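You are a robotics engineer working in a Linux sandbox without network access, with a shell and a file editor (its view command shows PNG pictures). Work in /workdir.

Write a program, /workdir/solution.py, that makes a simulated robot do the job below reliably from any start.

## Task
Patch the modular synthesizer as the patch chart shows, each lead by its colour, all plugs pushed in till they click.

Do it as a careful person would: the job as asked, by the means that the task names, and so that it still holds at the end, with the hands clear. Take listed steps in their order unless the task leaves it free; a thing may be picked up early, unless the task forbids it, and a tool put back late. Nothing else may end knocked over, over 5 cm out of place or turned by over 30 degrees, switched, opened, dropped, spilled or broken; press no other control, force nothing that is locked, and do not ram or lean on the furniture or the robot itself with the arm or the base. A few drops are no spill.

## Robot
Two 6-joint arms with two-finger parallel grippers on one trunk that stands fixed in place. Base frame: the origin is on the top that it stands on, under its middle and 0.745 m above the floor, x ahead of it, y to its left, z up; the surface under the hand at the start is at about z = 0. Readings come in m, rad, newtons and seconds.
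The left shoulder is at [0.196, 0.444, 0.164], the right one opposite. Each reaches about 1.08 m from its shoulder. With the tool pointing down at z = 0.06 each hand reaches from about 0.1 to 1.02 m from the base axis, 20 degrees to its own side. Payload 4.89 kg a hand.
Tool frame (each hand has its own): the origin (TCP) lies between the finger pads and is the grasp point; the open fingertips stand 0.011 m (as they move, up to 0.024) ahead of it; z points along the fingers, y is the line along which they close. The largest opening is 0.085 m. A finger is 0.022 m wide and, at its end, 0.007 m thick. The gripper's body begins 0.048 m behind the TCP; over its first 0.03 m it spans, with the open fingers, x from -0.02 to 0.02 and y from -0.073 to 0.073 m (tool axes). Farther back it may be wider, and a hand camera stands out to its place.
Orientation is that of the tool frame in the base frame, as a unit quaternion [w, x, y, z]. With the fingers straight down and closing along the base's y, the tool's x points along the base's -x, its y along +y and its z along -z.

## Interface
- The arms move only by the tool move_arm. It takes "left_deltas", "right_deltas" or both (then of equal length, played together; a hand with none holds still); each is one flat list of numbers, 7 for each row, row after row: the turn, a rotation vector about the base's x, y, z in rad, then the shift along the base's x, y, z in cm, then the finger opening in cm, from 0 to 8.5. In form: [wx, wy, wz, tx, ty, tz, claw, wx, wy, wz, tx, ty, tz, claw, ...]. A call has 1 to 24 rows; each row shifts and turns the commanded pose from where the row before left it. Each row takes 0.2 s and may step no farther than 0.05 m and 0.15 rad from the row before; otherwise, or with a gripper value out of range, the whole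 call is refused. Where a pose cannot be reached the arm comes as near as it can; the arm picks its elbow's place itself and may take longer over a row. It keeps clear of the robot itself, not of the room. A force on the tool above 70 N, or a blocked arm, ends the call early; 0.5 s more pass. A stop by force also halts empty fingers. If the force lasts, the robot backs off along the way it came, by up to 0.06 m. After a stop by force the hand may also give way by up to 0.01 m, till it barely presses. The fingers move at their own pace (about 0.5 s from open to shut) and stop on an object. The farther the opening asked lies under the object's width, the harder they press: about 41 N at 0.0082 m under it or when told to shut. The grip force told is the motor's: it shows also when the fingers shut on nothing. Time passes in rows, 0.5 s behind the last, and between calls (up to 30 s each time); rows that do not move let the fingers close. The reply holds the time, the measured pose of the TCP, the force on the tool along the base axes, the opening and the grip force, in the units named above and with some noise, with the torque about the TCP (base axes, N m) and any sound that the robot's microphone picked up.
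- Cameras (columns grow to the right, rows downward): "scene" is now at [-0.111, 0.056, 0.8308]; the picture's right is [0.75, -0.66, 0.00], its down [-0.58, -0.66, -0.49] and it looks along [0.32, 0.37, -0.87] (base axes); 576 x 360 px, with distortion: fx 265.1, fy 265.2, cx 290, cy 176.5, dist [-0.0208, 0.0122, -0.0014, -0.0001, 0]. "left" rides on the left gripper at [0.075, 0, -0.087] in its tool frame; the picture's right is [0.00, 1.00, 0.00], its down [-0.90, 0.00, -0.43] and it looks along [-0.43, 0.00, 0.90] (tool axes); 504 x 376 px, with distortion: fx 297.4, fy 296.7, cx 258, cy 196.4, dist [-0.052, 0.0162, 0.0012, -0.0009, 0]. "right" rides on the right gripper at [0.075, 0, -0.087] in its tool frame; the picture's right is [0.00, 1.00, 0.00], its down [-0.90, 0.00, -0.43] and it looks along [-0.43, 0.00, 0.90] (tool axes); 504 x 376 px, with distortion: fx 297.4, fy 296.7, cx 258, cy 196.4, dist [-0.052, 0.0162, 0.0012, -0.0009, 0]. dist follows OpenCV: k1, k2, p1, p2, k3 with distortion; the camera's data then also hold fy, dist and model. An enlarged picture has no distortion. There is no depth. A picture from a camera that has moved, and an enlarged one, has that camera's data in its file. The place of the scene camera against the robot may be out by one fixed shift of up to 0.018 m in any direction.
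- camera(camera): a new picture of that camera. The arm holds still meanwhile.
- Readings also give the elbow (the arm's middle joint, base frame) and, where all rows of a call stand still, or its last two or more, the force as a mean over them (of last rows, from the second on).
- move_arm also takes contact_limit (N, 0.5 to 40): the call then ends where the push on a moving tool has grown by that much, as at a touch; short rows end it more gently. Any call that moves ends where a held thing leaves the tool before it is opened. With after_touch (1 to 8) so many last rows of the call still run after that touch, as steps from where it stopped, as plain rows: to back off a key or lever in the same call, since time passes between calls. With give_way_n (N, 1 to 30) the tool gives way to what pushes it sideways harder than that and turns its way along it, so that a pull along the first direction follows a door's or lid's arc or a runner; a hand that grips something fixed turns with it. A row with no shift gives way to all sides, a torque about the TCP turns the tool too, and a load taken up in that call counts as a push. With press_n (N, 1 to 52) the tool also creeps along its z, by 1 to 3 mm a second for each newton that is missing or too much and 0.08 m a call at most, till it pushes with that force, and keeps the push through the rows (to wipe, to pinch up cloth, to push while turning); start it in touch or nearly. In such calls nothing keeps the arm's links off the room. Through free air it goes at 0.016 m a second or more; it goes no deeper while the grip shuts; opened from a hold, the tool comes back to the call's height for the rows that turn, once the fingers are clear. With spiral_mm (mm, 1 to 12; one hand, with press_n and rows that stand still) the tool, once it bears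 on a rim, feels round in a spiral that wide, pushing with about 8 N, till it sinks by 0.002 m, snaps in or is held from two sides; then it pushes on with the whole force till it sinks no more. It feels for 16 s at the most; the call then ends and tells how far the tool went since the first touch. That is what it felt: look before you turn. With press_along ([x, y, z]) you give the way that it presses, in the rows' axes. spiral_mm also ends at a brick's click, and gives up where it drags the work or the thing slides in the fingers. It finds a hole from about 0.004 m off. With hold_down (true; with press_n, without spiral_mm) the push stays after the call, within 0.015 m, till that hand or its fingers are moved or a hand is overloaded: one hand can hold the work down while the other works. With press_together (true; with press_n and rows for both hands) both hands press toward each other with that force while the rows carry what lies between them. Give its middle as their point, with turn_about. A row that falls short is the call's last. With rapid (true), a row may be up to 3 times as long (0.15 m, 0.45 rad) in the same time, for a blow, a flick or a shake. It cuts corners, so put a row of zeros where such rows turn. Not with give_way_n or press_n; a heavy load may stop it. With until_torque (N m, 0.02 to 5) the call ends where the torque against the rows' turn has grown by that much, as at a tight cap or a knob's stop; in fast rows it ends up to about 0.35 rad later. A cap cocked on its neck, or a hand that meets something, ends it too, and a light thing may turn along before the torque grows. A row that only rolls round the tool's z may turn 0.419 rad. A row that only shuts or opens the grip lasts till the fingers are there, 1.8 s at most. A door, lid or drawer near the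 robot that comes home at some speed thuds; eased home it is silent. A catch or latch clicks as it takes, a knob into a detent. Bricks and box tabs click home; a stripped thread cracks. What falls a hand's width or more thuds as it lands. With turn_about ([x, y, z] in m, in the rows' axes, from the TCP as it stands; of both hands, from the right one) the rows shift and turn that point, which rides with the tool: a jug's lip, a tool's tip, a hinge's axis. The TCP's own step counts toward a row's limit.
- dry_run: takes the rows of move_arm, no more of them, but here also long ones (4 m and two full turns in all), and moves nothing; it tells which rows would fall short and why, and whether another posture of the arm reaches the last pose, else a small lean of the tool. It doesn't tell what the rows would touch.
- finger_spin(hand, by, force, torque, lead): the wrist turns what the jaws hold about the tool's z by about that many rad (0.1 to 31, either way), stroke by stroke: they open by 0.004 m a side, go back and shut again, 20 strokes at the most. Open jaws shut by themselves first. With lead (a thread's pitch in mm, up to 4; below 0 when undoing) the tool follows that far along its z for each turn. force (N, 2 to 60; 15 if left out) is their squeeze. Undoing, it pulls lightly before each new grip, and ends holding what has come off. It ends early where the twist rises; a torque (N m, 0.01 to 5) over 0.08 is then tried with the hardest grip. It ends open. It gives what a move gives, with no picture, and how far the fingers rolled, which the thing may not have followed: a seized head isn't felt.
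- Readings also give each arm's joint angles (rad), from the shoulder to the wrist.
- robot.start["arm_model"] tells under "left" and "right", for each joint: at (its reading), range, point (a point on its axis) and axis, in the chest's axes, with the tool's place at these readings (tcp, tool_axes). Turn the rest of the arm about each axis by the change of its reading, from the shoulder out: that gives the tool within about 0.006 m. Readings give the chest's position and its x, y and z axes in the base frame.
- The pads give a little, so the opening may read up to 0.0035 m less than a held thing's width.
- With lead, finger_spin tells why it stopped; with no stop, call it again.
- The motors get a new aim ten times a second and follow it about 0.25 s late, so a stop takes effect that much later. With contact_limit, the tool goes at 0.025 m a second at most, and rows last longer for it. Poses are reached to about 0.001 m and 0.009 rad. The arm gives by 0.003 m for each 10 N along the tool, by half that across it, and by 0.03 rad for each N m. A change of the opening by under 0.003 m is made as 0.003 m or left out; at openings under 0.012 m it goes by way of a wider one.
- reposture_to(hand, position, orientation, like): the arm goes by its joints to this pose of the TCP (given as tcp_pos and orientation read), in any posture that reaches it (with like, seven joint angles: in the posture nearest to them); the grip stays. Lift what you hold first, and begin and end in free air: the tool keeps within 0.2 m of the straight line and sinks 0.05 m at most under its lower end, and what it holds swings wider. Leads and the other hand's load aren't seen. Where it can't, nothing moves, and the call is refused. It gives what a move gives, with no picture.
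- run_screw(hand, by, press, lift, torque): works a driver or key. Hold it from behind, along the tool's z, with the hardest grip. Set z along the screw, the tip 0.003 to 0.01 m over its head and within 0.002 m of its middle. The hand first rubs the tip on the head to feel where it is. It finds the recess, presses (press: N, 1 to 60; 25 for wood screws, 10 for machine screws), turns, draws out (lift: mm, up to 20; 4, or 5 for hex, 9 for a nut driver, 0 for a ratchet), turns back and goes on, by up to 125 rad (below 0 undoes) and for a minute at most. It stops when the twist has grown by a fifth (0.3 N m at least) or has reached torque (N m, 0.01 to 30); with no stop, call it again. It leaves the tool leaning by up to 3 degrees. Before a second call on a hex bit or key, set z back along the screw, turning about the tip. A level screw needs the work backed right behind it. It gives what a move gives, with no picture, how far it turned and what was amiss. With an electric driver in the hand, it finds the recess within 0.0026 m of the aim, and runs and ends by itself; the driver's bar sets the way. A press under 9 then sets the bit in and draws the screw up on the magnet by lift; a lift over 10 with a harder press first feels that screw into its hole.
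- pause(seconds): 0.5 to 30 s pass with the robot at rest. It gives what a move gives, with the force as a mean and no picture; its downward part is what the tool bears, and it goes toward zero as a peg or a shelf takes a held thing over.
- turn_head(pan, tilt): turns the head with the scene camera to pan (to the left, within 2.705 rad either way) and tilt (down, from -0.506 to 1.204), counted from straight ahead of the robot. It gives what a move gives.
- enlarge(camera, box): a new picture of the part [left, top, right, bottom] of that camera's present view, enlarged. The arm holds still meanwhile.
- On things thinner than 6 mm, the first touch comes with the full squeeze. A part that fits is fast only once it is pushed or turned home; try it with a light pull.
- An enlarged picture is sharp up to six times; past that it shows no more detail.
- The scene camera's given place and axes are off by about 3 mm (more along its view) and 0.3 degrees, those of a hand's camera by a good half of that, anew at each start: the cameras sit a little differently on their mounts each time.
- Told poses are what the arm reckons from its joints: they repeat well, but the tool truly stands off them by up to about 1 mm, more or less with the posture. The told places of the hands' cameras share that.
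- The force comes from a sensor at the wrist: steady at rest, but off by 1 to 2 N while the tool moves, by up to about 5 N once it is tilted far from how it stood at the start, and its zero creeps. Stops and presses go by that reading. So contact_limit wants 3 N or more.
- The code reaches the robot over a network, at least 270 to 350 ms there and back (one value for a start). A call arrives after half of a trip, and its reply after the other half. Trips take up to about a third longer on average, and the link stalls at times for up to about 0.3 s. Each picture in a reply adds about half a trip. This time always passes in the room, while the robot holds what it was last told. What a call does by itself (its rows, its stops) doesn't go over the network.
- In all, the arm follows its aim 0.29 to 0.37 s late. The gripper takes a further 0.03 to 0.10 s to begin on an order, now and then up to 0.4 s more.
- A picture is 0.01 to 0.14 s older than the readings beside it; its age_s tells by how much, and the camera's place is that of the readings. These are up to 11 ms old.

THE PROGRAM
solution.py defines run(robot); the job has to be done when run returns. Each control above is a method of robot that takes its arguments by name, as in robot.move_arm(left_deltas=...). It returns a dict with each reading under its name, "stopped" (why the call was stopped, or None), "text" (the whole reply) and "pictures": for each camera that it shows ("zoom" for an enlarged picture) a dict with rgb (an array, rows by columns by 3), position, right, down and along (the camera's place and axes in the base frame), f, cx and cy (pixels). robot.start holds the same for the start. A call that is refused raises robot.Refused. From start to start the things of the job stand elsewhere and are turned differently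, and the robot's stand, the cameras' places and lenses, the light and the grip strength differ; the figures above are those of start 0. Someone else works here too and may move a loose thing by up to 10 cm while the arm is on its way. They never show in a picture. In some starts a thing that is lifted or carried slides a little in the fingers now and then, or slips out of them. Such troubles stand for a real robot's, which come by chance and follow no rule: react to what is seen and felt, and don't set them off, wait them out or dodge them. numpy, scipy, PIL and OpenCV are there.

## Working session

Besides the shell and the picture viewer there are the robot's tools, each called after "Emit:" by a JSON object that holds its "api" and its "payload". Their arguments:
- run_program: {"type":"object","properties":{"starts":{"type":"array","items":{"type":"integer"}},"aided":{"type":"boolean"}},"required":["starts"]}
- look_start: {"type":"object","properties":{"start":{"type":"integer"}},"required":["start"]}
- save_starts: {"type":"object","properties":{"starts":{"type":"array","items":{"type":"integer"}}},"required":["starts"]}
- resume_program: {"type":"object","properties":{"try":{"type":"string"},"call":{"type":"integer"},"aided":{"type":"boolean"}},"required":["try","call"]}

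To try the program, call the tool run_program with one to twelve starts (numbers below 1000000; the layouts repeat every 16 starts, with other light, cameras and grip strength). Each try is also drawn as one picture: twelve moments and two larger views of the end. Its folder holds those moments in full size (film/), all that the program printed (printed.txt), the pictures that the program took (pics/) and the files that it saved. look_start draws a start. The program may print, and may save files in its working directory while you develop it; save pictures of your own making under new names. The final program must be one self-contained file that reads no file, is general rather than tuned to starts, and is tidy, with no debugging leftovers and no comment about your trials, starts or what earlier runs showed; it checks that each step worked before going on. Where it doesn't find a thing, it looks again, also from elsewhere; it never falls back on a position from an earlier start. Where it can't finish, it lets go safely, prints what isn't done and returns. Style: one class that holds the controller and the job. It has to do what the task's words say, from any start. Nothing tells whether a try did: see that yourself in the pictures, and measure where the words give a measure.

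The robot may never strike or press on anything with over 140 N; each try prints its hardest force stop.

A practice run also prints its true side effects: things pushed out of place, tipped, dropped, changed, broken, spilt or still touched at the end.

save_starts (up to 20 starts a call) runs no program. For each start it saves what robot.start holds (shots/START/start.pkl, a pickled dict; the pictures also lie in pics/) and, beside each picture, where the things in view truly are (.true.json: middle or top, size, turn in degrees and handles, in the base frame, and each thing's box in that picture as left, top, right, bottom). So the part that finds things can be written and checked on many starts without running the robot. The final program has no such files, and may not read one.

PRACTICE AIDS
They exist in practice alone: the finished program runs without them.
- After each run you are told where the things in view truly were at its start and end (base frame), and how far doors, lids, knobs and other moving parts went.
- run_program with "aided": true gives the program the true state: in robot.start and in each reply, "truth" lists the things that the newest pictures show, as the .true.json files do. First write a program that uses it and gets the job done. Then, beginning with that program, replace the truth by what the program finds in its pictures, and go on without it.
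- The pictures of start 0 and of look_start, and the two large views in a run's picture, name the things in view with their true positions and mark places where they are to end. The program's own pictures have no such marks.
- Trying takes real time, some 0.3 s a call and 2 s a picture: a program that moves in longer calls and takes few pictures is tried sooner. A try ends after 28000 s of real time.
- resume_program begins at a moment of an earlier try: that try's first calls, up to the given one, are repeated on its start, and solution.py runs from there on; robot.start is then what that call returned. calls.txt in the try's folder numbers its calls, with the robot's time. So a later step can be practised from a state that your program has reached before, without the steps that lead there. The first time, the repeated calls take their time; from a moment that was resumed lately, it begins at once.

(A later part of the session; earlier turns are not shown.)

```bash
cd /workdir && cat src/e_job.py
```

```text
    # ------------------------------------------------------------------ finding things

    def overviews(self, middle, sight):
        """Yields wide views of a place and of its surroundings."""
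        for dx, dy in ((0, 0), (0, 0.12), (0, -0.12), (0.1, 0), (-0.08, 0), (0.08, 0.2), (0.08, -0.2)):
            with suppress(NoWay):
                self.aim(middle + [dx, dy, 0], 0.44, sight, turns=(0, -0.3, 0.3))
                yield self.look()

    def find_chart(self):
        """Finds the chart and, the first time, reads the leads from it."""
        self.chart = None
        for view in self.overviews(np.array([0.49, 0.46, 0.11]), 0.4 * X - UP):
            self.set_white(view)
            score, place = self.match_modules(view, on_chart=True)
            if score > 0.7 and not self.leads:
                self.leads = self.read_chart(self.look(placed(self.drawn(np.array([[-0.06, 0.01]])), place)[0], 0.42), place)
            self.note("chart", score, place, self.leads)
            if score > 0.7 and self.leads:
                self.chart = place
                return
        raise Trouble("the patch chart cannot be read")

    def find_synth(self):
        """Finds the synthesizer from above, then measures its jacks, and the camera's mount, from close by."""
        for view in self.overviews(np.array([0.3, 0.45, PANEL_Z]), 0.15 * X - UP):
            score, place = self.match_modules(view, on_chart=False)
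            self.note("synth", score, place)
            place = self.fit_panel([self.look(placed(PANEL_Z * UP, place), 0.38)], place)
            if score < 0.5 or place is None:
                continue
            self.synth, views = place, []
            for y, turns in ((0.08, [0]), (-0.08, [0]), (0.08, [-1.5, -1.2, -0.9]), (-0.08, [1.5, 1.2, 0.9])):
                target = placed(np.array([-0.025, y, PANEL_Z]), place)
                with suppress(NoWay):
                    self.aim(target, 0.28 + 0.06 * bool(self.seated), turns=turns)
                    views.append(self.look(target, 0.2))
            place = self.fit_panel(views, place, calibrate=True)
            if place is not None:
                self.synth = place
                return
        raise Trouble("the synthesizer is not to be found")

    def survey(self):
        """Looks whether the chart and the synthesizer stand where they stood; finds them if not."""
        chart_stands, place = False, None
        if self.chart is not None and self.synth is not None:
            middle, legend = placed(PANEL_Z * UP, self.synth), placed(self.drawn(LEGEND), self.chart)
            with suppress(NoWay):
                self.aim(0.5 * (middle + legend.mean(0)), 0.5, 0.1 * X - UP, turns=(0, -0.3, 0.3))
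                place = self.fit_panel([self.look(middle, 0.38)], self.synth)
                view = self.look(legend.mean(0), 0.2)
                dots = [sample(cv2.dilate(self.tint(view, colour), np.ones((21, 21))), self.project(view, dot[None]), 0)[0]
                        for (colour, _), dot in zip(self.leads, legend)]
                chart_stands = np.median(dots) > 0.5
                self.note("legend", np.array(dots))
        if not chart_stands:
            self.find_chart()
        if place is None:
            self.find_synth()
        else:
            self.synth = place

    def measure_plug(self, colour, front, axis):
        """Looks at a spotted plug from two sides or more; returns its front, its axis and the views, or None."""
        middle, rated = front - BARREL / 2 * axis, []
        across = unit(np.cross(UP, axis))
        across *= np.sign(dot(across, middle - self.pose("left")[0]) + 1e-9)
        along = np.cross(UP, across)
        for lean in (across, -across, along, -along):
            sight = 0.3 * lean - UP
            if self.obstacle_distance(middle - np.outer(np.arange(0.02, 0.2, 0.01), sight)).min() < 0.004:
                continue
            try:
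                self.aim(middle, 0.23, sight)
            except NoWay:
                continue
            view = self.look(middle, 0.15)
            rated.append((max([plug[0] for plug in self.spot_plugs([view], colour)], default=0), view))
            rated.sort(key=lambda pair: -pair[0])
            if len(rated) < 2:
                continue
            views = [view for _, view in rated[:2]]
            for _, front, axis in self.spot_plugs(views, colour):
                turns = 0.12 * frame(axis, UP).T * [[1], [1], [0.01]]
                score, front, axis = self.fit_plug(views, colour, front, axis, 0.003 * np.eye(3), turns)
                self.note("measured", score, front, axis, self.true_plug(colour, front, axis))
                in_jack = axis[2] < -0.6 and np.linalg.norm(placed(JACKS, self.synth) - front, axis=1).min() < PIN
                if score > 0.7 and self.obstacle_distance(front - BARREL / 2 * axis) > 0.002 and not in_jack:
                    return front, axis, views
            if rated[0][0] < 0.6:
                break
        return None

    def note_clutter(self, view, colour):
        """Notes where a view has the leads of other colours lying."""
        others = np.max([self.tint(view, other) for other in COLOURS if other != colour], 0)
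        origin, rays = self.ray(view, np.argwhere(others > 0.5)[:, ::-1])
        points = origin - rays * origin[2] / np.minimum(rays[:, 2:], -0.1)
        self.clutter = np.unique(np.vstack([self.clutter, points[box_distance(points, *BENCH) < 0].round(2)]), axis=0)

    def loose_plugs(self, colour):
        """Yields the loose plugs of a colour as measured, looking first beyond their end of the synthesizer."""
        def in_reach(point, margin):
            return self.tether is None or np.linalg.norm((point - self.tether)[:2]) < SLACK + TAIL + margin

        tried, self.clutter = [], np.zeros((0, 3))
        for x, y in ((0, 0.27), (-0.12, 0.29), (0, 0.08), (0.12, 0.29), (-0.1, 0.12), (0, -0.08), (0, -0.27), (0, 0.4)):
            place = placed(np.array([x, y * self.end, 0]), self.synth)
            if not in_reach(place, 0.06):
                continue
            try:
                self.aim(place, 0.4)
            except NoWay:
                continue
            view = self.look()
            self.note_clutter(view, colour)
            spotted = [(score, front, axis) for score, front, axis in self.spot_plugs([view], colour)
                       if score > 0.6 - 0.03 * self.setbacks and in_reach(front, 0.1)
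                       and sum(np.linalg.norm(front - other) < 0.015 for other in tried) < 2]
            spotted.sort(key=lambda plug: np.linalg.norm(plug[1] - place) - plug[0])
            self.note("spotted", [(round(float(s), 2), f.round(3).tolist()) for s, f, _ in spotted])
            for _, front, axis in spotted[:3]:
                tried.append(front)
                if plug := self.measure_plug(colour, front, axis):
                    yield plug

    def standing_out(self, views, jack):
        """How far the plug in a jack stands out: infinite if the jack is empty, None if the views do not tell."""
        colour, foot = self.seated[jack], placed(JACKS[jack], self.synth)
        edges = [self.front_edge(view, colour, foot, -UP) for view in views if unit(view["position"] - foot)[2] < 0.95]
        heights = [-slide for slide, clearness in edges if clearness > 0.7]
        self.note("inspected", jack, np.array(edges) * [1000, 1] if edges else None, self.true_plug(colour, foot, -UP))
        if heights and (min(heights) < PROUD or len(heights) > 1 or len(views) > 3):
            return min(heights)
        coloured = max(self.plug_score([view], colour, foot[None], -UP[None])[0] for view in views) > 0.4
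        if not coloured and sum(bool(self.find_marks(view, self.synth, [jack], 0.001)) for view in views) > 1:
            return np.inf
        return None

    def inspect(self):
        """How far each seated plug stands out of its jack, as far as views from several sides tell."""
        heights = {}
        for end in (1, -1):
            target, views = placed(np.array([-0.015, end * MODULE, PANEL_Z + 0.015]), self.synth), []
            jacks = [jack for jack in self.seated if JACKS[jack, 1] * end > 0]
            for lean in ([0, 0.7, 0], [-0.6, 0.2, 0], [-0.3, -0.7, 0], [0.4, 0.5, 0], [-0.5, 0.6, 0]):
                if all(jack in heights for jack in jacks):
                    break
                with suppress(NoWay):
                    self.aim(target, 0.33, turn(self.synth[2] * UP) @ lean - UP)
                    views.append(self.look(target, 0.2))
                place = self.fit_panel(views, self.synth) if len(views) > 1 else None
                if place is not None:
                    self.synth = place
                    heights.update({jack: height for jack in jacks if (height := self.standing_out(views, jack)) is not None})
        return heights

    # ------------------------------------------------------------------ fetching plugs

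    def holds(self, hand, radius):
        return self.claw[hand] == 0 and abs(self.state[hand + "_finger_gap"] - 2 * radius) < 0.0017

    def crowding(self, front, axis, views, place):
        """How much lies in the way of fingers that come down on a plug this far behind its front, from 0 to 1."""
        back, aside = grid(place + np.linspace(-0.011, 0.011, 9), np.outer([1, -1], [0.0095, 0.0125, 0.0155, 0.0185]).ravel())
        points = front - np.outer(back, axis) + np.outer(aside, unit(np.cross(UP, axis)))
        return np.max([sample(self.tint(view, colour), self.project(view, points), 0)
                       for view in views for colour in COLOURS], 0).mean()

    def pick(self, colour, front, axis, place):
        """Lifts a loose plug, gripped this far behind its front, as squarely and as nearly from above as there is room for."""
        angle, roll, overlap = grid(np.radians([90, 82, 74, 66, 58, 50, 98, 106]),
                                    np.radians([0, 5, -5, 10, -10, 15, -15, 20, -20, 30, -30, 45, -45, 90, -90, 135, -135, 180]),
                                    (0.008, 0.006, 0.0046, 0.0035, 0.0025, 0.0015, 0.0005, -0.001))
        bite = overlap + 0.006 * np.abs(np.cos(angle)) - 0.002 * (place > BARREL)
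        hold = hold_for(angle, place, overlap)
        sides = turn(roll[:, None] * axis) @ frame(axis, UP)[:, 0]
        positions, rotations = gripping(front, axis, sides, hold)
        above = positions - 0.07 * rotations[..., 2]
        joints = self.inverse("left", np.array([positions, above]), np.array([rotations] * 2))
        wide, narrow = (self.leeway("left", joints, opening).min(0) > 0 for opening in (OPEN, NARROW))
        costs = (np.abs(angle - np.pi / 2) + np.arccos(-rotations[:, 2, 2].clip(-1, 1))
                 + 300 * np.maximum(0.006 - bite, 0) + 0.3 * ~wide)
        costs[~narrow | (bite < 0.0012)] = np.inf
        k = self.travel_to_best("left", above, rotations, self.varied(costs))
        hold = hold[0][k], hold[1][k]
        self.claw["left"] = OPEN if wide[k] else NARROW
        view = self.look(front - BARREL / 2 * axis, 0.1)
        score, seen, pointing = self.fit_plug([view], colour, front, axis, np.diag([0.002, 0.002, 0.0002]),
                                              np.diag([0.01, 0.01, 0.05]))
        self.note("pick", place, np.degrees([angle[k], roll[k]]), overlap[k], wide[k], score, (seen - front) * 1000)
        if score < 0.3:
            raise Trouble(f"the {colour} plug is no longer where it was")
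        if score > 0.6:
            front, axis = np.r_[seen[:2], front[2]], pointing
        position, rotation = gripping(front, axis, sides[k], hold)
        self.balked = place == PICK
        self.reach("left", position - 0.012 * rotation[:, 2], rotation, step=0.02, contact_limit=8)
        self.line("left", position, rotation, step=0.003, contact_limit=8)
        if dot(position - self.pose("left")[0], rotation[:, 2]) > 0.003:
            raise Trouble(f"the fingers do not get round the {colour} plug")
        gap = self.grip("left", 0)
        self.tell("gripped")
        if not (self.holds("left", BARREL_RADIUS) if place == PICK else gap > 0.0015):
            raise Trouble(f"the fingers missed the {colour} plug")
        self.hold = hold
        if self.shift("left", 0.04 * UP, step=0.005, contact_limit=10)["stopped"]:
            self.line("left", position, step=0.01)
            self.hold = None
            raise Trouble(f"the {colour} plug does not come along")
        self.balked = False
        if self.tether is None:     # draws the cord out from under the synthesizer, should it lie there
            way = np.clip(0.4 - self.end * local(front, self.synth)[1], 0, 0.1)
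            self.advance("left", way * self.outward(), step=0.01)

    def move_aside(self, colour, front, axis, views):
        """Takes an awkwardly placed plug wherever the fingers get at it, and lays it in the clear. False if they don't."""
        places = np.array([0.008, 0.03, 0.042, 0.054])
        crowding = np.array([self.crowding(front, axis, views, place) for place in places])
        self.note("aside", crowding)
        for place in places[self.varied(4 * crowding + 3 * np.abs(places - 0.03)).argsort()]:
            try:
                self.pick(colour, front, axis, place)
            except NoWay:
                continue
            self.put_down("left")
            return True
        return False

    def fetch(self, colour, may_move=True):
        """Finds a loose plug of a colour and picks it up by its barrel."""
        for front, axis, views in self.loose_plugs(colour):
            awkward = may_move and (self.balked or self.crowding(front, axis, views, PICK) > 0.05)
            if awkward and self.move_aside(colour, front, axis, views):
                return self.fetch(colour, False)
            with suppress(NoWay):
                return self.pick(colour, front, axis, PICK)
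            if may_move and not awkward and self.move_aside(colour, front, axis, views):
                return self.fetch(colour, False)
        raise Trouble(f"no {colour} plug is found within reach")

    def outward(self):
        return heading(self.synth[2] + self.end * np.pi / 2)

    def clearings(self):
        """Places beyond the synthesizer's end at which to lay a plug down, and what speaks against each."""
        x, y = grid(np.arange(-0.1, 0.09, 0.02), (0.3, 0.27, 0.24, 0.21))
        spots, nearer = (placed(np.column_stack([x, (y - by) * self.end, 0 * x]), self.synth) for by in (0, 0.05))
        room = np.linalg.norm(np.array([spots, nearer])[:, :, None] - self.clutter, axis=-1).min((0, 2), initial=1)
        room = np.minimum(room, self.chart_distance(spots) - 0.02)
        return spots, self.varied(20 * np.maximum(0.055 - room, 0) + 2 * np.abs(x - 0.02) + 15 * (0.3 - y))

    def put_down(self, hand):
        """Lays the plug in a hand in the clear, its pin pointing away, or as near to that as arm and cord allow."""
        spots, costs = self.clearings()
< truncated lines 257-274 >
...hile the left one swings round: the best first."""
        x, y, z, azimuth, elevation = grid(np.arange(0.2, 0.47, 0.02), np.arange(0.02, 0.69, 0.03), np.arange(0.18, 0.31, 0.03),
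                                           np.radians([-135, -120, -105, -90, -80, -70]), (0, 0.15, 0.35))
        fronts, axes = np.column_stack([x, y, z]), heading(azimuth, elevation)
        costs = np.linalg.norm(fronts - near, axis=1) + 0.03 * np.abs(azimuth + np.pi / 2) + 0.05 * np.abs(elevation - 0.15)
        if self.tether is not None:
            excess = np.linalg.norm(fronts - TAIL * axes - self.tether, axis=1) - SLACK
            costs += np.select([excess > 0.025, excess > 0], [np.inf, 1 + 20 * excess])
        halfway, last = hold_for(*HALFWAY_GRIP), hold_for(*PLUG_GRIP)
        checks = [(self.hold, 0), (last, 0), (halfway, 0), (self.hold, 0.06), (last, 0.06)]
        found = []
        for batch in np.array_split(np.argsort(costs)[:np.isfinite(costs).sum()], 100):
            for hold, back in checks:
                left = self.inverse("left", *gripping(fronts[batch], axes[batch], UP, hold))
                right = self.inverse("right", *self.vise_pose(fronts[batch], axes[batch], back))
                batch = batch[np.minimum(self.leeway("left", left, OPEN, right), self.leeway("right", right, OPEN, left)) > 0.008]
            found += batch.tolist()
            if len(found) > 20:
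                break
        return fronts[found], axes[found]

    @staticmethod
    def vise_pose(front, axis, back=0.0):
        """The right hand's pose that has a plug's pin between its fingertips, or this far before them."""
        return front + (FINGERTIP + 0.004 + back) * axis, frame(-axis, np.cross(UP, axis))

    def held_plug(self):
        """The front and the axis of the plug in the left hand."""
        position, rotation = self.pose("left")
        return position + rotation @ self.hold[0], rotation @ self.hold[1]

    def pass_to_right(self, colour, near):
        """Has the right hand take hold of the pin of the plug that the left one holds."""
        fronts, axes = self.vise_poses(near)
        k = self.travel_to_best("left", *gripping(fronts, axes, UP, self.hold), self.varied(0.01 * np.arange(len(fronts))))
        self.note("vise", fronts[k], axes[k])
        self.travel("right", *self.vise_pose(fronts[k], axes[k], 0.06))
        self.check_hold(colour)
        self.reach("right", *self.vise_pose(*self.held_plug(), 0.02), step=0.02)
        self.reach("right", *self.vise_pose(*self.held_plug()), step=0.005, contact_limit=6)
        self.grip("right", 0)
        self.tell("vise", "right")
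        if not self.holds("right", PIN_RADIUS):
            raise Trouble(f"the right hand missed the {colour} plug's pin")

    def take_from_right(self, colour):
        """Swings the left hand round the plug that the right one holds, and takes it with the grip for plugging in."""
        front, axis = self.held_plug()
        place = self.hold[0][0] / self.hold[1][0]
        grip = np.arctan2(*self.hold[1][::2]), place, FINGERTIP - (self.hold[0] - place * self.hold[1])[2]
        self.hold = None
        for _ in range(3):
            self.grip("left", OPEN)
            views = []
            for goal in (HALFWAY_GRIP, PLUG_GRIP):
                grips = np.linspace(grip, goal, int(abs(goal[0] - grip[0]) / 0.1) + 2)[1:]
                if self.follow("left", *gripping(front, axis, UP, hold_for(*grips.T)))["stopped"]:
                    raise Trouble("the left hand met something")
                views.append(self.look(front - 0.014 * axis, 0.08))
                grip = goal
            turns = frame(axis, UP).T * [[0.1], [0.004], [0.001]]
            score, seen, pointing = self.fit_plug(views, colour, front, axis, 0.002 * np.eye(3), turns)
            self.note("in vise", score, (seen - front) @ frame(axis, UP) * 1000, np.degrees(np.cross(axis, pointing) @ frame(axis, UP)), self.true_plug(colour, seen, pointing))
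            if not self.holds("right", PIN_RADIUS):
                break
            if score > 0.6:
                front, axis = seen - SHADOW * UP, pointing
            self.line("left", *gripping(front, axis, UP, hold_for(*PLUG_GRIP)))
            self.grip("left", 0)
            self.tell("regripped")
            if self.holds("left", BARREL_RADIUS):
                position, rotation = self.pose("left")
                self.hold = (front - position) @ rotation * [1, 0, 1], unit(axis @ rotation * [1, 0, 1])
                self.back_off("right")
                self.check_hold(colour)
                self.rest("right")
                return
        raise Trouble(f"the left hand did not get the {colour} plug back")

    # ------------------------------------------------------------------ plugging in

    def sides(self, jack, hold, preferred):
        """The sides of a jack for the left hand to stand on with this hold, and what speaks against each."""
        foot = placed(JACKS[jack], self.synth)
        sides = heading(np.radians(np.arange(-180, 180, 6)))
        positions, rotations = gripping(foot, -UP, sides, hold)
        room = np.min([self.leeway("left", self.inverse("left", positions + by, rotations), OPEN)
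                       for by in (0, 0.06 * UP, -0.08 * rotations[..., 2])], 0)
        hand = positions[:, None] + self.gripper_spheres(OPEN)[:, :3] @ np.swapaxes(rotations, 1, 2)
        in_cords = np.maximum(0.02 - self.jack_distance(hand, TAIL + 0.02), 0).mean(1)
        costs = 300 * in_cords - sides @ (unit((foot - self.shoulder["left"]) * [1, 1, 0]) + preferred)
        return sides, np.where(room > 0.002, self.varied(costs), np.inf)

    def lay_out(self, side, posture):
        """Lets the other plug of the held lead down in the clear, with the hand turned much as it will be at the jack."""
        spots, costs = self.clearings()
        k, swing = grid(np.arange(len(spots)), (0, 0.3, -0.3, 0.6, -0.6, 1.2, -1.2))
        sides = turn(np.outer(swing, UP)) @ side
        positions, rotations = gripping(spots[k] + np.array([[0.26 * UP], [0.12 * UP]]), -UP, sides, self.hold)
        joints = self.inverse("left", positions, np.array([rotations] * 2))
        costs = costs[k] + 0.3 * np.abs(swing) + 2 * (np.abs(joints - posture).max((0, 2)) > 3)
        costs[self.leeway("left", joints).min(0) < 0.005] = np.inf
        with suppress(NoWay):
            best = self.travel_to_best("left", positions[0], rotations, costs)
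            self.note("lay out", local(spots[k[best]], self.synth), swing[best], costs[best])
            self.travel("left", positions[1, best], rotations[best])

    def press(self, force, **options):
        """Pushes the left hand down with this force; tells whether a click was heard."""
        position, rotation = self.pose("left")
        clicks = self.clicks
        reply = self.follow("left", [position] * 7, [rotation] * 7, press_n=force, press_along=[0, 0, -1], **options)
        self.tell(f"pressed {force} {options}")
        return self.clicks > clicks

    def press_home(self, forces):
        """Pushes ever harder till a click is heard, and tells whether it was. Then lets go of the plug."""
        clicked = any(self.press(force) for force in forces)
        if self.state["left_contact_force"][2] < 20:
            self.press(25)
        for _ in range(3):      # fingers that open under a hard push lift the plug again
            if self.state["left_contact_force"][2] > 6:
                self.press(4)
        self.hold = None
        self.back_off("left", 0.08)
        self.shift("left", 0.08 * UP)
        return clicked

    def insert(self, colour, jack, partner):
        """Stands the held plug in a jack and pushes it home. False if it missed the jack and is still held."""
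        away = unit(JACKS[jack] - JACKS[partner]) @ turn(self.synth[2] * UP).T
        sides, costs = self.sides(jack, self.hold, (-0.3 if self.tether is None else 0.5) * away)
        if np.isinf(costs).all():
            return False
        foot = placed(JACKS[jack], self.synth)
        positions, rotations = gripping(foot + 0.06 * UP, -UP, sides, self.hold)
        if self.tether is None:
            self.lay_out(sides[costs.argmin()], self.inverse("left", positions, rotations)[costs.argmin()])
        side = sides[self.travel_to_best("left", positions, rotations, costs)]
        self.note("side", np.degrees(np.arctan2(side[1], side[0])))
        place = self.fit_panel([self.look(foot, 0.2)], self.synth)
        if place is None:
            place = self.fit_panel([self.look(foot, 0.3)], self.synth)
        if place is None:
            raise Trouble("the synthesizer is no longer where it was")
        self.synth = place
        foot = placed(JACKS[jack], place)
        slide = self.check_hold(colour)
        self.reach("left", *gripping(foot + (PIN + 0.012) * UP, -UP, side, self.hold), step=0.015)
        if slide + self.check_hold(colour) < 0.005:
            self.reach("left", *gripping(foot + (PIN + 0.004) * UP, -UP, side, self.hold))
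            self.note("hover", foot, self.true_plug(colour, foot + (PIN + 0.004) * UP, -UP))
            clicks = self.clicks
            self.shift("left", -0.012 * UP, step=0.001, contact_limit=7)
            self.tell("entered")
            for feel in (True, True, False):
                if self.held_plug()[0][2] < PANEL_Z + PIN - 0.003:
                    clicked = self.press_home([] if self.clicks > clicks else [20, 30, 40]) or self.clicks > clicks
                    self.seated[jack] = colour
                    if not clicked:
                        self.push_again(jack, [25, 35, 45, 52])
                    return True
                if feel:
                    self.press(12, spiral_mm=4)
        self.shift("left", 0.05 * UP, step=0.01)
        return False

    def push_again(self, jack, forces, height=0.004):
        """Pushes on the back of a plug that stands this far out of its jack."""
        colour, hold = self.seated.pop(jack), hold_for(*SLEEVE_GRIP)
        sides, costs = self.sides(jack, hold, 0)
        self.seated[jack] = colour
        positions, rotations = gripping(placed(JACKS[jack] + height * UP, self.synth), -UP, sides, hold)
        k = self.travel_to_best("left", positions - 0.08 * rotations[..., 2], rotations, costs)
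        self.reach("left", positions[k], step=0.02, contact_limit=10)
        if self.grip("left", 0) < 0.004:
            raise Trouble(f"the fingers missed the {colour} plug")
        self.tell("took seated")
        self.press_home(forces)
        self.pushes[jack] += 1

    def plug_in(self, colour, jack, partner):
        """Fetches a loose plug of a lead and puts it in a jack; partner is the lead's other jack."""
        self.survey()
        self.tether = placed(JACKS[partner], self.synth) + TAIL * UP if partner in self.seated else None
        self.end = np.sign(JACKS[[jack, partner], 1].sum())
        self.fetch(colour)
        near = placed(np.array([0.02, 0.27 * self.end, 0.22]), self.synth) if self.tether is None else self.tether + 0.1 * UP
        for _ in range(3):
            self.pass_to_right(colour, near)
            self.take_from_right(colour)
            if self.insert(colour, jack, partner):
                return
            self.setbacks += 1
        raise Trouble(f"the {colour} plug does not find its jack")

    # ------------------------------------------------------------------ the job

    def clear_hands(self):
        """Gets both hands empty and out of the way, laying down what they hold."""
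        if self.hold is not None and self.claw["left"] == 0 and self.state["left_finger_gap"] > 0.0015:
            order, loaded = ("right", "left"), "left"
        else:
            order, loaded, self.hold = HANDS, "right" if self.holds("right", PIN_RADIUS) else None, None
        for hand in order:
            with suppress(Trouble):
                if hand == loaded:
                    self.put_down(hand)
            if hand == "left":
                self.hold = None
            with suppress(Trouble):
                if self.claw[hand] == 0 or self.pose(hand)[0][2] < REST[hand][2] - 0.01:
                    self.back_off(hand)
            with suppress(Trouble):
                self.rest(hand)
        with suppress(Trouble):
            self.rest(order[0])

    def attempt(self, step, *arguments):
        """Runs a step; if that fails, says why and clears the hands. Returns what the step gives, or None."""
        try:
            return step(*arguments)
        except Trouble as trouble:
            print(f"Setback: {trouble}.")
            self.note("TROUBLE", trouble)
            self.cap()
            self.setbacks += 1
            self.clear_hands()
            return None

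    def patch(self, colour, jacks):
        """Plugs in both ends of a lead, the one nearer an end of the synthesizer first."""
        self.setbacks = 0
        while self.setbacks < 6:
            jack, partner = sorted(jacks, key=lambda j: (j in self.seated, -abs(JACKS[j, 1])))
            if jack in self.seated:
                return
            self.note("=====", colour, jack)
            self.save()
            self.attempt(self.plug_in, colour, jack, partner)

    def review(self):
        """Inspects the patch and pushes in what stands out. Tells whether all was in order."""
        self.survey()
        heights = self.inspect()
        faults = {jack: height for jack, height in heights.items() if height > PROUD + 0.0005 * self.pushes[jack]}
        for jack, height in faults.items():
            if height > PIN:
                del self.seated[jack]
                self.pushes[jack] = 0
            else:
                self.push_again(jack, [25] if height < 0.0025 else [25, 35, 45, 52], height)
        return not faults and len(self.seated) == 2 * len(self.leads)

    def work(self):
        """Does the job, and prints what is left undone."""
        for hand in HANDS:
            self.claw[hand] = OPEN
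            self.shift(hand, max(0.36 - self.pose(hand)[0][2], 0) * UP)
        self.attempt(self.rest, "right")
        done = False
        for _ in range(4):
            if not self.leads:
                self.attempt(self.survey)
            for colour, jacks in self.leads or []:
                self.patch(colour, jacks)
            self.save()
            done = bool(self.seated) and self.attempt(self.review)
            if done:
                break
        self.clear_hands()
        missing = [colour for colour, jacks in self.leads or [] if not all(jack in self.seated for jack in jacks)]
        if done:
            print("The synthesizer is patched.")
        elif not self.leads:
            print("Not done: the chart could not be read, so nothing is patched.")
        elif missing:
            print(f"Not done: these leads are not plugged in at both ends: {', '.join(missing)}.")
        else:
            print("Not sure: every lead is plugged in, but not every plug was seen to be home.")
```

```bash
cd /workdir && sed -n 252,278p src/e_job.py && cat src/d_plug.py src/z_dev.py
```

```text
        return spots, self.varied(20 * np.maximum(0.055 - room, 0) + 2 * np.abs(x - 0.02) + 15 * (0.3 - y))

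    def put_down(self, hand):
        """Lays the plug in a hand in the clear, its pin pointing away, or as near to that as arm and cord allow."""
        spots, costs = self.clearings()
        k, height, azimuth, slope = grid(costs.argsort(), (0.02, 0.04, 0.07, 0.11), np.radians(np.arange(0, 360, 40)), (0, 0.4, 0.9))
        axes = heading(azimuth, -slope if hand == "left" else slope + 0.3)
        fronts = spots[k] + np.outer(height, UP) + BARREL / 2 * axes
        positions, rotations = gripping(fronts, axes, UP, self.hold) if hand == "left" else self.vise_pose(fronts, axes)
        joints = self.inverse(hand, positions, rotations)
        costs = costs[k] + 10 * height + 0.3 * slope - 0.5 * axes @ self.outward() + 0.2 * np.abs(joints - self.joints(hand)).max(1)
        if self.tether is not None:
            costs += 100 * np.maximum(np.linalg.norm(fronts - TAIL * axes - self.tether, axis=1) - SLACK, 0)
        best = costs.argsort()[:1200]
        best = best[self.leeway(hand, joints[best]) > 0.003]
        self.travel_to_best(hand, positions[best], rotations[best], costs[best])
        self.advance(hand, -0.06 * UP, step=0.01, contact_limit=5)
        self.note("put down", self.pose(hand)[0], local(self.pose(hand)[0], self.synth))
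        self.hold = None
        self.back_off(hand)

    def vise_poses(self, near):
        """Poses of a plug at which the right hand can hold it while the left one swings round: the best first."""
        x, y, z, azimuth, elevation = grid(np.arange(0.2, 0.47, 0.02), np.arange(0.02, 0.69, 0.03), np.arange(0.18, 0.31, 0.03),
                                           np.radians([-135, -120, -105, -90, -80, -70]), (0, 0.15, 0.35))
        fronts, axes = np.column_stack([x, y, z]), heading(azimuth, elevation)
        costs = np.linalg.norm(fronts - near, axis=1) + 0.03 * np.abs(azimuth + np.pi / 2) + 0.05 * np.abs(elevation - 0.15)
    # ------------------------------------------------------------------ seeing plugs

    def plug_score(self, views, colour, fronts, axes):
        """How well plugs at these poses fit the coloured shapes in the views; 1 is perfect."""
        inside = [(s, w) for s in (2, 7, 12, 17, 22) for w in (-4.3, 0, 4.3)] + [(s, 0) for s in (27, 30, 33)]
        outside = [(s, w) for s in (2, 12, 22) for w in (-8, 8)] + [(s, w) for s in (30, 35) for w in (-5.5, 5.5)]
        outside += [(s, w) for s in (-5, -9) for w in (-3, 0, 3)]
        back, aside = 0.001 * np.array(inside + outside).T[..., None]
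        weights = np.r_[np.full(len(inside), 1 / len(inside)), np.full(len(outside), -1 / len(outside))]
        total = 0
        for view in views:
            across = unit(np.cross(axes, fronts - view["position"]))
            points = fronts[:, None] - back * axes[:, None] + aside * across[:, None]
            total += sample(self.tint(view, colour), self.project(view, points), 0) @ weights
        return total / len(views)

    def outline(self, view, front, axis):
        """Points on a plug's outline in a view, and the outward directions there in the picture."""
        sight = unit(front - BARREL / 2 * axis - view["position"])
        across = unit(np.cross(axis, sight))
        ends = self.project(view, np.array([front - BARREL * axis, front, front + 0.005 * across]))
        forward = unit(ends[1] - ends[0])
        sideways = unit(ends[2] - ends[1] - forward * dot(ends[2] - ends[1], forward))
        circle = heading(np.linspace(0, 2 * np.pi, 96, endpoint=False))[:, :2] @ [across, np.cross(axis, across)]
        rims = np.vstack([front - s * axis + r * circle for s, r in BARREL_RIMS])
        angles = np.radians([25, 35, 45, 55, 65, 75, 108, 116, 124] + [5, 15] * int(dot(axis, sight) > 0))
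        angles = np.r_[angles, -angles][:, None]
        normals = np.cos(angles) * forward + np.sin(angles) * sideways
        points = rims[(normals @ self.project(view, rims).T).argmax(1)]
        sides = [(s, BARREL_RADIUS) for s in np.arange(0.002, 0.0225, 0.002)]
        sides += [(s, np.interp(s, *SLEEVE_RIMS.T)) for s in (0.03, 0.0315, 0.033, 0.0345)]
        return (np.vstack([points] + [front - s * axis + sign * r * across for s, r in sides for sign in (1, -1)]),
                np.vstack([normals] + [sideways, -sideways] * len(sides)))

    def find_edges(self, view, colour, points, normals, reach):
        """Where the colour ends near outline points: the pixels, and which of them were found."""
        scale = view["f"] / np.linalg.norm(points[0] - view["position"])
        offsets = np.linspace(-1, 1, 41) * max(reach * scale, 2.5)
        pixels = self.project(view, points)
        lines = pixels[:, None] + offsets[:, None] * normals[:, None]
        step, tint = 0.7 * normals[:, None], self.tint(view, colour)
        channels = gaussian_filter(view["rgb"].astype(float), (0.8, 0.8, 0)).transpose(2, 0, 1)
        fall = np.nan_to_num(np.linalg.norm([sample(c, lines - step) - sample(c, lines + step) for c in channels], axis=0))
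        fall *= (sample(tint, lines - 4 * step, 0) > 0.3) & (sample(tint, lines + 4 * step, 1) < 0.7)
        peak = fall.max(1, keepdims=True)
        weight = np.maximum(fall - 0.7 * peak, 0) * (np.abs(offsets - offsets[fall.argmax(1), None]) < 2) + 1e-9
        found = (peak[:, 0] > 3) & (np.abs(fall.argmax(1) - 20) < 20)
        return pixels + (weight @ offsets / weight.sum(1))[:, None] * normals, found

    def fit_plug(self, views, colour, front, axis, shifts, turns):
        """Refines a plug's pose; shifts and turns hold, as rows, how far it may well be off. Gives the score too."""
        def moved(p):
            middle = front - BARREL / 2 * axis + p[..., :3] @ shifts
            pointing = turn(p[..., 3:] @ turns) @ axis
            return middle + BARREL / 2 * pointing, pointing

        best = np.zeros(6)
        for spread in (1.2, 0.8, 0.5, 0.3, 0.2, 0.1):
            tries = np.vstack([best, best + spread * self.random.normal(size=(500, 6))])
            best = tries[(self.plug_score(views, colour, *moved(tries)) - 0.008 * dot(tries, tries)).argmax()]
        for reach in (0.002, 0.001, 0.0006):
            here, pointing = moved(best)
            matches = []
            for view in views:
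                points, normals = self.outline(view, here, pointing)
                edges, found = self.find_edges(view, colour, points, normals, reach)
                body = (points[found] - here) @ turn(best[3:] @ turns)
                noise = 0.4 + 0.00015 * view["f"] / np.linalg.norm(here - view["position"])
                matches.append((view, body, normals[found] / noise, edges[found]))

            def residuals(p):
                origin, rotation = moved(p)[0], turn(p[3:] @ turns)
                return np.concatenate([dot(self.project(view, origin + body @ rotation.T) - edges, normals)
                                       for view, body, normals, edges in matches] + [p])

            best = least_squares(residuals, best, loss="soft_l1").x
        front, axis = moved(best)
        return self.plug_score(views, colour, front[None], axis[None])[0], front, axis

    def support(self, points):
        """The height of what lies under points: the panel or the table."""
        return PANEL_Z * (np.abs(local(points, self.synth))[..., :2] < CASE[:2]).all(-1)

    def spot_plugs(self, views, colour):
        """The loose plugs of a colour in the first view, placed with the help of the others; the likeliest first."""
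        view, stereo = views[0], len(views) > 1
        mask = cv2.morphologyEx((self.tint(view, colour) > 0.5).astype(np.uint8), cv2.MORPH_CLOSE, np.ones((2, 2)))
        scale = view["f"] / view["position"][2]
        for jack in (j for j, c in self.seated.items() if c == colour):
            foot, top = self.project(view, placed(JACKS[jack] + [0 * UP, 0.028 * UP], self.synth))
            if np.abs([foot, top]).max() < 1e4:
                cv2.line(mask, foot.astype(int).tolist(), top.astype(int).tolist(), 0, int(0.02 * scale) + 1)
        thickness = cv2.GaussianBlur(cv2.distanceTransform(mask, cv2.DIST_L2, 5), (0, 0), 0.002 * scale)
        found = []
        for _ in range(30):
            row, column = np.unravel_index(thickness.argmax(), thickness.shape)
            radius = thickness[row, column]
            if radius < 0.0024 * scale:
                break
            cv2.circle(thickness, (int(column), int(row)), int(max(3.5 * radius, 0.016 * scale)), 0, -1)
            origin, ray = self.ray(view, np.array([column, row]))
            heights = BARREL_RADIUS + np.arange(0.15, -0.001, -0.005)
            middles = origin + ray * (heights[:, None] - origin[2]) / min(ray[2], -0.1)
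            aloft = heights - BARREL_RADIUS - self.support(middles)
            possible = np.logical_and.accumulate((self.chart_distance(middles) > 0) & (aloft > -0.001))
            possible &= (box_distance(middles, *BENCH) < 0) & (stereo | (aloft < 0.001))
            if not possible.any():
                continue
            tilts = np.radians([0, -25, 25, -50, -75] if stereo else [0])
            k, azimuth, tilt, slide = grid(np.flatnonzero(possible), np.radians(np.arange(0, 360, 12)), tilts,
                                           (-0.004, 0, 0.004))
            axes = heading(azimuth, tilt)
            fronts = middles[k] + (BARREL / 2 + slide[:, None]) * axes
            scores = self.plug_score(views, colour, fronts, axes)
            best = (scores - 0.5 * aloft[k] - 0.05 * np.abs(tilt)).argmax()
            if scores[best] > 0.5:
                found.append((scores[best], fronts[best], axes[best]))
        found.sort(key=lambda plug: -plug[0])
        middles = [front - BARREL / 2 * axis for _, front, axis in found]
        return [plug for k, plug in enumerate(found) if all(np.linalg.norm(middles[k] - m) > 0.024 for m in middles[:k])]

    def front_edge(self, view, colour, front, axis):
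        """How far a plug's front lies ahead of where it is expected, along its axis, and how clearly it shows."""
        points, normals = self.outline(view, front, axis)
        forward = unit(np.diff(self.project(view, np.array([front, front + PIN * axis])), axis=0)[0])
        arc = normals @ forward > 0.45
        slides = np.arange(-0.014, 0.014, 0.0001)
        pixels = self.project(view, points[arc] + slides[:, None, None] * axis)
        millimetre = 0.001 * view["f"] / np.linalg.norm(front - view["position"]) * normals[arc]
        tint = self.tint(view, colour)
        inside, outside = (np.mean([sample(tint, pixels + d * millimetre, 0) for d in steps], 0)
                           for steps in ((-0.15, -0.4, -1, -2.5), (0.15, 0.4, 1)))
        clearness = (inside - outside).mean(1)
        return slides[clearness.argmax()], clearness.max()

    def check_hold(self, colour):
        """Looks whether the plug in the left hand has slid along itself; notes it and returns how far."""
        position, rotation = self.pose("left")
        front, axis = position + rotation @ self.hold[0], rotation @ self.hold[1]
        view = self.look(front - 0.008 * axis, 0.085)
        slide, clearness = self.front_edge(view, colour, front, axis)
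        self.note("held", slide * 1000, float(clearness), self.true_hold(colour))
        self.keep(view, colour)
        if not self.holds("left", BARREL_RADIUS):
            raise Trouble(f"the {colour} plug has slipped from the fingers")
        if clearness < 0.65 or abs(slide) < 0.0012:
            return 0.0
        self.hold = self.hold[0] + slide * self.hold[1], self.hold[1]
        return abs(slide)

    def note(self, *a):
        print(f"[{self.state['time']:.0f}]", *[np.round(x, 4).round(2).tolist() if isinstance(x, np.ndarray) and x.ndim > 1 else np.round(x, 4) if isinstance(x, (np.ndarray, float)) else x for x in a], file=LOG, flush=True)

    def truth(self, name):
        return [t for t in self.state.get("truth", []) if t["name"] == name]

    def true_plug(self, colour, front, axis):
        T = self.truth(colour + " jack plug")
        if not T: return None
        e = [np.array(t["centre"]) - (front - 0.011 * axis) for t in T]; k = np.argmin(np.linalg.norm(e, axis=1))
        return "true-est", (e[k] * 1000).round(1).tolist(), "tilt", T[k]["tilt"], round(float(np.degrees(np.arccos(-axis[2]))))

    def true_hold(self, colour):
        T = self.truth(colour + " jack plug")
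        if not T: return None
        p, R = self.pose("left"); m = self.hold[0] - 0.011 * self.hold[1]
        e = [(np.array(t["centre"]) - p) @ R - m for t in T]; k = np.argmin(np.linalg.norm(e, axis=1))
        return "true-est(tool)", (e[k] * 1000).round(1).tolist(), "tilt", T[k]["tilt"], round(float(np.degrees(np.arccos(-(R @ self.hold[1])[2]))))

    def keep(self, view, colour):
        self.kept = getattr(self, "kept", 0) + 1
        pickle.dump((colour, {k: v for k, v in view.items() if k not in COLOURS}, self.pose("left"), self.hold, self.eye_error, self.white, self.true_hold(colour)), open(f"held{self.kept:02d}.pkl", "wb"))

    def save(self):
        n = self.robot.n
        self.note("call", n)
        pickle.dump({k: getattr(self, k) for k in ("synth", "chart", "eye_error", "white", "leads", "seated", "claw", "hold", "tether")}, open(f"state{n}.pkl", "wb"))

    def snap(self, cam, target=None, half=100):
        if target is None:
            return self.call("camera", camera=cam)
        p = self.robot.start["pictures"][cam] if cam == "scene" else None
        if p is None:
            pos, R = self.pose(cam); o = pos + R @ self.eye; A = R @ self.eye_axes; p = dict(self.robot.start["pictures"][cam], position=o, right=A[:, 0], down=A[:, 1], along=A[:, 2])
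        u = self.project(p, np.array(target), np.zeros(6)); H, W = p["rgb"].shape[:2]
        h = np.array([half, half * H / W]); u = np.clip(u, h, [W, H] - h)
        return self.call("enlarge", camera=cam, box=np.r_[u - h, u + h].tolist())

    def tell(self, tag, hand="left"):
        s = self.state
        self.note(tag, self.pose(hand)[0], "F", s[hand + "_contact_force"], "T", s[hand + "_ft_torque"], "gap", s[hand + "_finger_gap"], s[hand + "_gripper_force"], [l[:170] for l in s["text"].split("\n") if not l.startswith(("left", "right", "chest", "head", "time"))])

np.set_printoptions(precision=4, suppress=True, linewidth=200)
import pickle, sys
LOG = open('log.txt', 'w') if 'robot_link' in sys.argv[0] or __name__ == '<run_path>' else sys.stdout
def resumed(robot, n):
    full = pickle.load(open(f'/workdir/shots/{n}/start.pkl', 'rb'))
    class Shim:
        Refused = robot.Refused
        start = full
        def __getattr__(s, k): return getattr(robot, k)
    c = Patcher(Shim()); c.state.update(robot.start)
    for h in HANDS: c.claw[h] = 0.0 if c.state[h + '_gripper_force'] > 10 else min(0.085, c.state[h + '_finger_gap'])
    return c

class Counted:
    def __init__(s, robot): s.r = robot; s.n = 0; s.start = robot.start; s.Refused = robot.Refused
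    def __getattr__(s, k):
        def f(**a):
            s.n += 1
            r = getattr(s.r, k)(**a)
            if k == "move_arm":
                extra = [l[:150] for l in r["text"].split("\n") if not l.startswith(("left", "right", "chest", "head", "time", "stops so far")) and "force on the tool changed" not in l]
                if extra and "press_n" not in a: print(f"   call {s.n} t={r['time']}", list(a), extra, file=LOG, flush=True)
            return r
        return f

class Capped(Exception): pass
def cap(self):
    self.troubles = getattr(self, "troubles", 0) + 1
    try: self.look(); self.call("camera", camera="scene")
    except Trouble: pass
    if self.troubles > CAP or self.state["time"] > 1800: raise Capped
CAP = 5
Patcher.cap = cap
```

```bash
cd /workdir && cat src/c_see.py; cat exp8.py; cat lg.sh pk.py tmp/ed.py; ls runs | tail -30
```

```text
    # ------------------------------------------------------------------ pictures

    def look(self, target=None, width=None):
        """A picture of the left hand's camera: all of its view, or this many metres round a target."""
        rows, columns = self.lens["rgb"].shape[:2]
        size = np.array([columns, rows], float)
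        position, rotation = self.pose("left")
        middle, half, depth = size / 2, size / 2, (position + rotation @ self.eye)[2]
        if target is not None:
            x, y, depth = (rotation.T @ (target - position) - self.eye) @ self.eye_axes
            half = half * np.clip(self.lens["f"] * width / depth / columns, 1 / 6, 1)
            middle = np.array([self.lens["cx"], self.lens["cy"]]) + self.lens["f"] * np.array([x, y]) / depth
            middle = np.clip(middle, half, size - half)
        box = np.clip([middle - half, middle + half], 0, size).ravel().tolist()
        view = self.call("enlarge", camera="left", box=box)["pictures"]["zoom"]
        return dict(view, scale=view["f"] / depth)

    def camera(self, view, error=None):
        """Where the camera of a view stood and its axes, with the error of its mount taken out."""
        error = self.eye_error if error is None else error
        axes = np.column_stack([view["right"], view["down"], view["along"]])
        return view["position"] + axes @ error[:3], axes @ turn(error[3:])

    def project(self, view, points, error=None):
        origin, axes = self.camera(view, error)
        p = (points - origin) @ axes
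        return view["f"] * p[..., :2] / np.maximum(p[..., 2:], 1e-3) + [view["cx"], view["cy"]]

    def ray(self, view, pixels):
        origin, axes = self.camera(view)
        return origin, unit((pixels - np.array([view["cx"], view["cy"]])) / view["f"] @ axes[:, :2].T + axes[:, 2])

    def aim(self, target, distance, sight=-UP, turns=np.radians(np.arange(-180, 180, 20))):
        """Takes the camera to this distance from a target, looking about this way, the hand turned by one of these."""
        slant, azimuth, yaw = grid((0, 0.15, 0.3, 0.5), np.radians(np.arange(0, 360, 45)), turns)
        sights = unit(unit(sight) + slant[:, None] * heading(azimuth))
        rotations = frame(sights, -heading(yaw)) @ frame(self.eye_axes @ [0, -0.2, 1], X).T
        positions = target - distance * sights - rotations @ self.eye
        joints = self.inverse("left", positions, rotations)
        centres, radii, part = self.body("left", joints)
        arm, thick = centres[:, part < WRIST_1] - target, radii[part < WRIST_1]
        nearest = np.clip(dot(arm, sights[:, None]), -distance, 0)[..., None] * sights[:, None]
        in_sight = np.maximum(0.05 - (np.linalg.norm(arm - nearest, axis=-1) - thick).min(1), 0)
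        in_cords = np.maximum(0.05 - (self.jack_distance(arm + target, 0.1) - thick).min(1), 0) if self.seated else 0
        costs = np.nan_to_num(5 * slant + np.abs(joints - self.joints("left")).max(1) + 50 * in_sight + 30 * in_cords)
        costs[(self.leeway("left", joints) < 0.008) | ((slant == 0) & (azimuth > 0))] = np.inf
        self.travel_to_best("left", positions, rotations, costs)

    def set_white(self, view):
        """Takes the camera's colour cast from the grey things in a view."""
        rgb = view["rgb"].reshape(-1, 3).astype(float)
        top = rgb.max(1)
        grey = rgb[(top > 60) & (top < 230) & (rgb.min(1) > 0.78 * top)]
        if len(grey) > 1000:
            self.white = np.median(grey / grey.mean(1, keepdims=True), 0)

    def tint(self, view, colour):
        """How surely each pixel of a view has a lead's colour, from 0 to 1."""
        if colour not in view:
            rgb = np.minimum(view["rgb"] / self.white * self.white.max() / 255, 1)
            rgb = cv2.GaussianBlur(rgb.astype(np.float32), (0, 0), 0.6)
            hue, saturation, value = cv2.split(cv2.cvtColor(rgb, cv2.COLOR_RGB2HSV))
            middle, tolerance = COLOURS[colour]
            saturation *= (np.clip((tolerance - np.abs((hue - middle + 180) % 360 - 180)) / 4, 0, 1)
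                           * np.clip((value - 0.05) / 0.05, 0, 1))
            peak = np.minimum(cv2.dilate(saturation, np.ones((7, 7))), 0.8)
            glare = np.sort(rgb, 2)[..., 1] > 0.95
            tint = np.clip((saturation - np.where(glare, 0.14, np.maximum(0.58 * peak, 0.22))) / 0.12, 0, 1)
            view[colour] = np.maximum(tint, self.highlights((value > 0.95) & (tint < 0.8), tint > 0.5, view["scale"]))
        return view[colour]

    @staticmethod
    def highlights(pale, coloured, scale):
        """Those pale patches that fit on a plug and that its colour borders on for a good part."""
        count, patches, stats, _ = cv2.connectedComponentsWithStats(pale.astype(np.uint8))
        grown = cv2.dilate(patches.astype(np.float32), np.ones((3, 3))).astype(int)
        border = (grown > 0) & ~pale
        bordered = np.bincount(grown[border], coloured[border] - 0.35, count) > 0
        return (bordered & (stats[:, cv2.CC_STAT_AREA] < 0.0004 * scale ** 2))[patches]

    # ------------------------------------------------------------------ the synthesizer and its chart

    @staticmethod
    def drawn(points):
        """Where the chart's drawing has points of the panel, in the chart's frame."""
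        return DRAWING_MIDDLE + DRAWING_SCALE * (points[:, :1] * heading(0, CHART_LEAN) + points[:, 1:2] * Y)

    def match_modules(self, view, on_chart):
        """Finds the light and dark modules, on the panel or in the chart's drawing: the score and the place."""
        def pattern(cell):
            u, v = grid(np.arange(-0.08 + cell / 2, 0.08, cell), np.arange(-0.17 + cell / 2, 0.17, cell))
            points = np.column_stack([u, v, np.full(len(u), PANEL_Z)])
            shade = np.where(np.floor(v / MODULE) % 2 == 1, 1.0, 0.2)
            shade[np.linalg.norm(points[:, None] - KNOBS, axis=-1).min(1) < 0.008] = 0.2
            shade[(np.abs(v) > 2 * MODULE) | (np.abs(u) > 0.074)] = 1.0 if on_chart else 0.3
            return self.drawn(points) if on_chart else points, unit(shade - shade.mean())

        def scores(points, shade, middles, yaw):
            seen = sample(grey, self.project(view, placed(points, (0, 0, yaw)) + middles[:, None] * [1, 1, 0]))
            inside = np.isfinite(seen)
            seen = np.nan_to_num(seen - np.nansum(seen, 1, keepdims=True) / np.maximum(inside.sum(1, keepdims=True), 1))
            return seen @ shade / (np.linalg.norm(seen, axis=1) + 1.0)

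        grey = gaussian_filter(view["rgb"].mean(2), 1.5)
        rows, columns = grey.shape
        origin, rays = self.ray(view, np.column_stack(grid(np.arange(0.15 * columns, 0.85 * columns, 8),
                                                           np.arange(0.1 * rows, 0.85 * rows, 8))))
        rays = rays[rays[:, 2] < -0.3]
        middles = origin + rays * ((DRAWING_MIDDLE[2] if on_chart else PANEL_Z) - origin[2]) / rays[:, 2:]
        yaws = np.radians(np.arange(-48, 49, 8))
        for cell, step in ((0.0132, 0.003), (0.004, 0.0007), (0.003, 0)):
            table = np.array([scores(*pattern(cell), middles, yaw) for yaw in yaws])
            best_yaw, best = np.unravel_index(table.argmax(), table.shape)
            place = np.r_[middles[best, :2], yaws[best_yaw]]
            offsets = step * np.arange(-4, 5)
            middles, yaws = middles[best] + np.column_stack(grid(offsets, offsets, [0])), place[2] + 8 * offsets
        return table.max(), place

    def read_chart(self, view, place):
        """The chart's leads in the legend's order, each as its colour and two jacks; None if unclear."""
        offsets = np.arange(-0.004, 0.0041, 0.001)
        shifts = np.column_stack(grid(offsets, offsets, [0]))
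        disc = np.vstack([r * heading(np.linspace(0, 2 * np.pi, 8, endpoint=False)) for r in (0.001, 0.002)])

        def cover(spots, colour):
            points = (spots[:, None, None] + shifts[:, None] + disc).reshape(-1, 3)
            seen = sample(self.tint(view, colour), self.project(view, placed(self.drawn(points), place)), 0)
            return seen.reshape(len(spots), len(shifts), -1).mean(-1)

        dots = np.array([cover(JACKS, colour) for colour in COLOURS])
        dots = dots[..., dots.max(0).sum(0).argmax()]
        dots = dots > np.maximum(0.4 * dots.max(1, keepdims=True), 0.2)
        rows = np.array([cover(LEGEND, colour).mean(1) for colour in COLOURS])
        order = rows.argmax(0)
        if (dots.sum(1) != 2).any() or dots.sum(0).max() > 1 or len(set(order)) < len(COLOURS) or rows.max(0).min() < 0.4:
            return None
        return [(list(COLOURS)[k], np.flatnonzero(dots[k]).tolist()) for k in order]

    def find_marks(self, view, place, marks, reach=0.016):
        """The pixels of those of these jacks and knobs that a view shows within reach of where they are expected."""
        def round_about(radius):
            return sample(grey, self.project(view, centres[:, None] + radius * circle))

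        def contrast(difference):
            return np.tanh(np.nan_to_num(difference)).mean(1)

        grey = gaussian_filter(view["rgb"].mean(2), 0.7)
        circle = heading(np.linspace(0, 2 * np.pi, 32, endpoint=False))
        found = {}
        for mark, centre in zip(marks, placed(MARKS[marks], place)):
            if np.isnan(sample(grey, self.project(view, centre + 0.008 * circle))).any():
                continue
            band = np.clip(1.2 * np.linalg.norm(centre - view["position"]) / view["f"], 0.0004, 0.001)
            for offsets in (np.arange(-reach, reach, 0.0005), np.linspace(-0.0005, 0.0005, 15)):
                centres = centre + np.column_stack(grid(offsets, offsets, [0]))
                if mark < len(JACKS):
                    scores = sum(np.abs(contrast((round_about(r - band) - round_about(r + band)) / 40)) for r in (RING, HOLE))
                else:
                    ground = round_about(DIAL - 2 * band) + round_about(DIAL + 2 * band)
                    scores = 2 * np.abs(contrast((2 * round_about(DIAL) - ground) / 20))
                best = scores.argmax()
                centre = centres[best]
            if scores[best] > 0.9:
                found[mark] = self.project(view, centre)
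        return found

    def fit_panel(self, views, place, calibrate=False):
        """Fits the synthesizer's place to its marks and, if asked, the camera's mount too. None if too few agree."""
        free = [mark for mark in range(len(MARKS)) if mark not in self.seated]
        seen = [(view, marks) for view in views if (marks := self.find_marks(view, place, free))]

        def misses(p):
            error = p[3:] if calibrate else None
            return np.vstack([(self.project(view, placed(MARKS[list(marks)], p), error) - list(marks.values()))
                              * np.linalg.norm(view["position"] - [p[0], p[1], PANEL_Z]) / view["f"]
                              for view, marks in seen])

        def residuals(p):
            return np.r_[misses(p).ravel() / 0.0003, p[3:] / np.repeat([0.001, 0.002], 3)[:len(p) - 3]]

        if sum(len(marks) for _, marks in seen) < 3:
            return None
        start = np.r_[place, self.eye_error] if calibrate else place
        fit = least_squares(residuals, start, loss="soft_l1", x_scale=1e-3).x
        good = np.linalg.norm(misses(fit), axis=1) < 0.001
        self.note("panel", fit * 1000, good.sum(), len(good), np.median(np.abs(misses(fit))) * 1000)
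        if good.sum() < max(3, 0.55 * len(good)):
            return None
        if calibrate:
            self.eye_error = fit[3:]
        return fit[:3]

CASES=[('022_start19',357,'blue',[4,9]),('022_start26',343,'blue',[4,9]),('022_start28',423,'blue',[4,9]),('022_start17',319,'yellow',[1,6]),('022_start31',351,'blue',[4,9])]
def run(robot):
    def t(c): return abs(float([l for l in open(f'/workdir/runs/{c[0]}/log.txt') if l.strip().endswith(f'call {c[1]}')][0][1:].split(']')[0])-robot.start['time'])
    r,call,colour,jacks=min(CASES,key=t)
    c=resumed(robot,int(r.split('start')[1])); c.__dict__.update(pickle.load(open(f'/workdir/runs/{r}/state{call}.pkl','rb')))
    c.save=lambda:None
    try: c.patch(colour,jacks)
    except Capped: print('CAPPED',c.seated)
#!/bin/bash
# compact log
sed 's/\["stopped in\(.\{50\}\).*/\1/; s/T \[[^]]*\]//; s/true-est//; s/(tool)//' runs/$1/log.txt | cut -c1-${2:-160}
import sys,glob,json,os
# usage: pk.py run t0 t1 -> pictures taken between those robot times
run,t0,t1=sys.argv[1],float(sys.argv[2]),float(sys.argv[3])
calls=[l.split() for l in open(f'runs/{run}/calls.txt')]
calls=[c for c in calls if len(c)>3 and c[3] in('enlarge','camera')]
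fs=[f for f in sorted(glob.glob(f'runs/{run}/pics/*.png'),key=lambda f:int(os.path.basename(f).split('_')[0])) if not os.path.basename(f).startswith('000')]
calls=calls[-len(fs):]
out=[f for c,f in zip(calls,fs) if t0<=float(c[1])<=t1]
print(' '.join(out))
def edit(p,a,b):
    p='/workdir/src/'+p; s=open(p).read(); assert s.count(a)==1,(p,a,s.count(a)); open(p,'w').write(s.replace(a,b))
def between(p,a,b,new):
    p='/workdir/src/'+p; s=open(p).read(); i=s.index(a); j=s.index(b,i); open(p,'w').write(s[:i]+new+s[j:])
014_start4
014_start6
015_start6
016_start1
016_start4
016_start6
016_start8
017_start6
018_start6
019_start1
020_start6
021_start6
022_start16
022_start17
022_start18
022_start19
022_start24
022_start26
022_start28
022_start31
024_start19
025_start28
026_start33
026_start35
026_start36
026_start37
026_start42
026_start44
026_start45
026_start46
```

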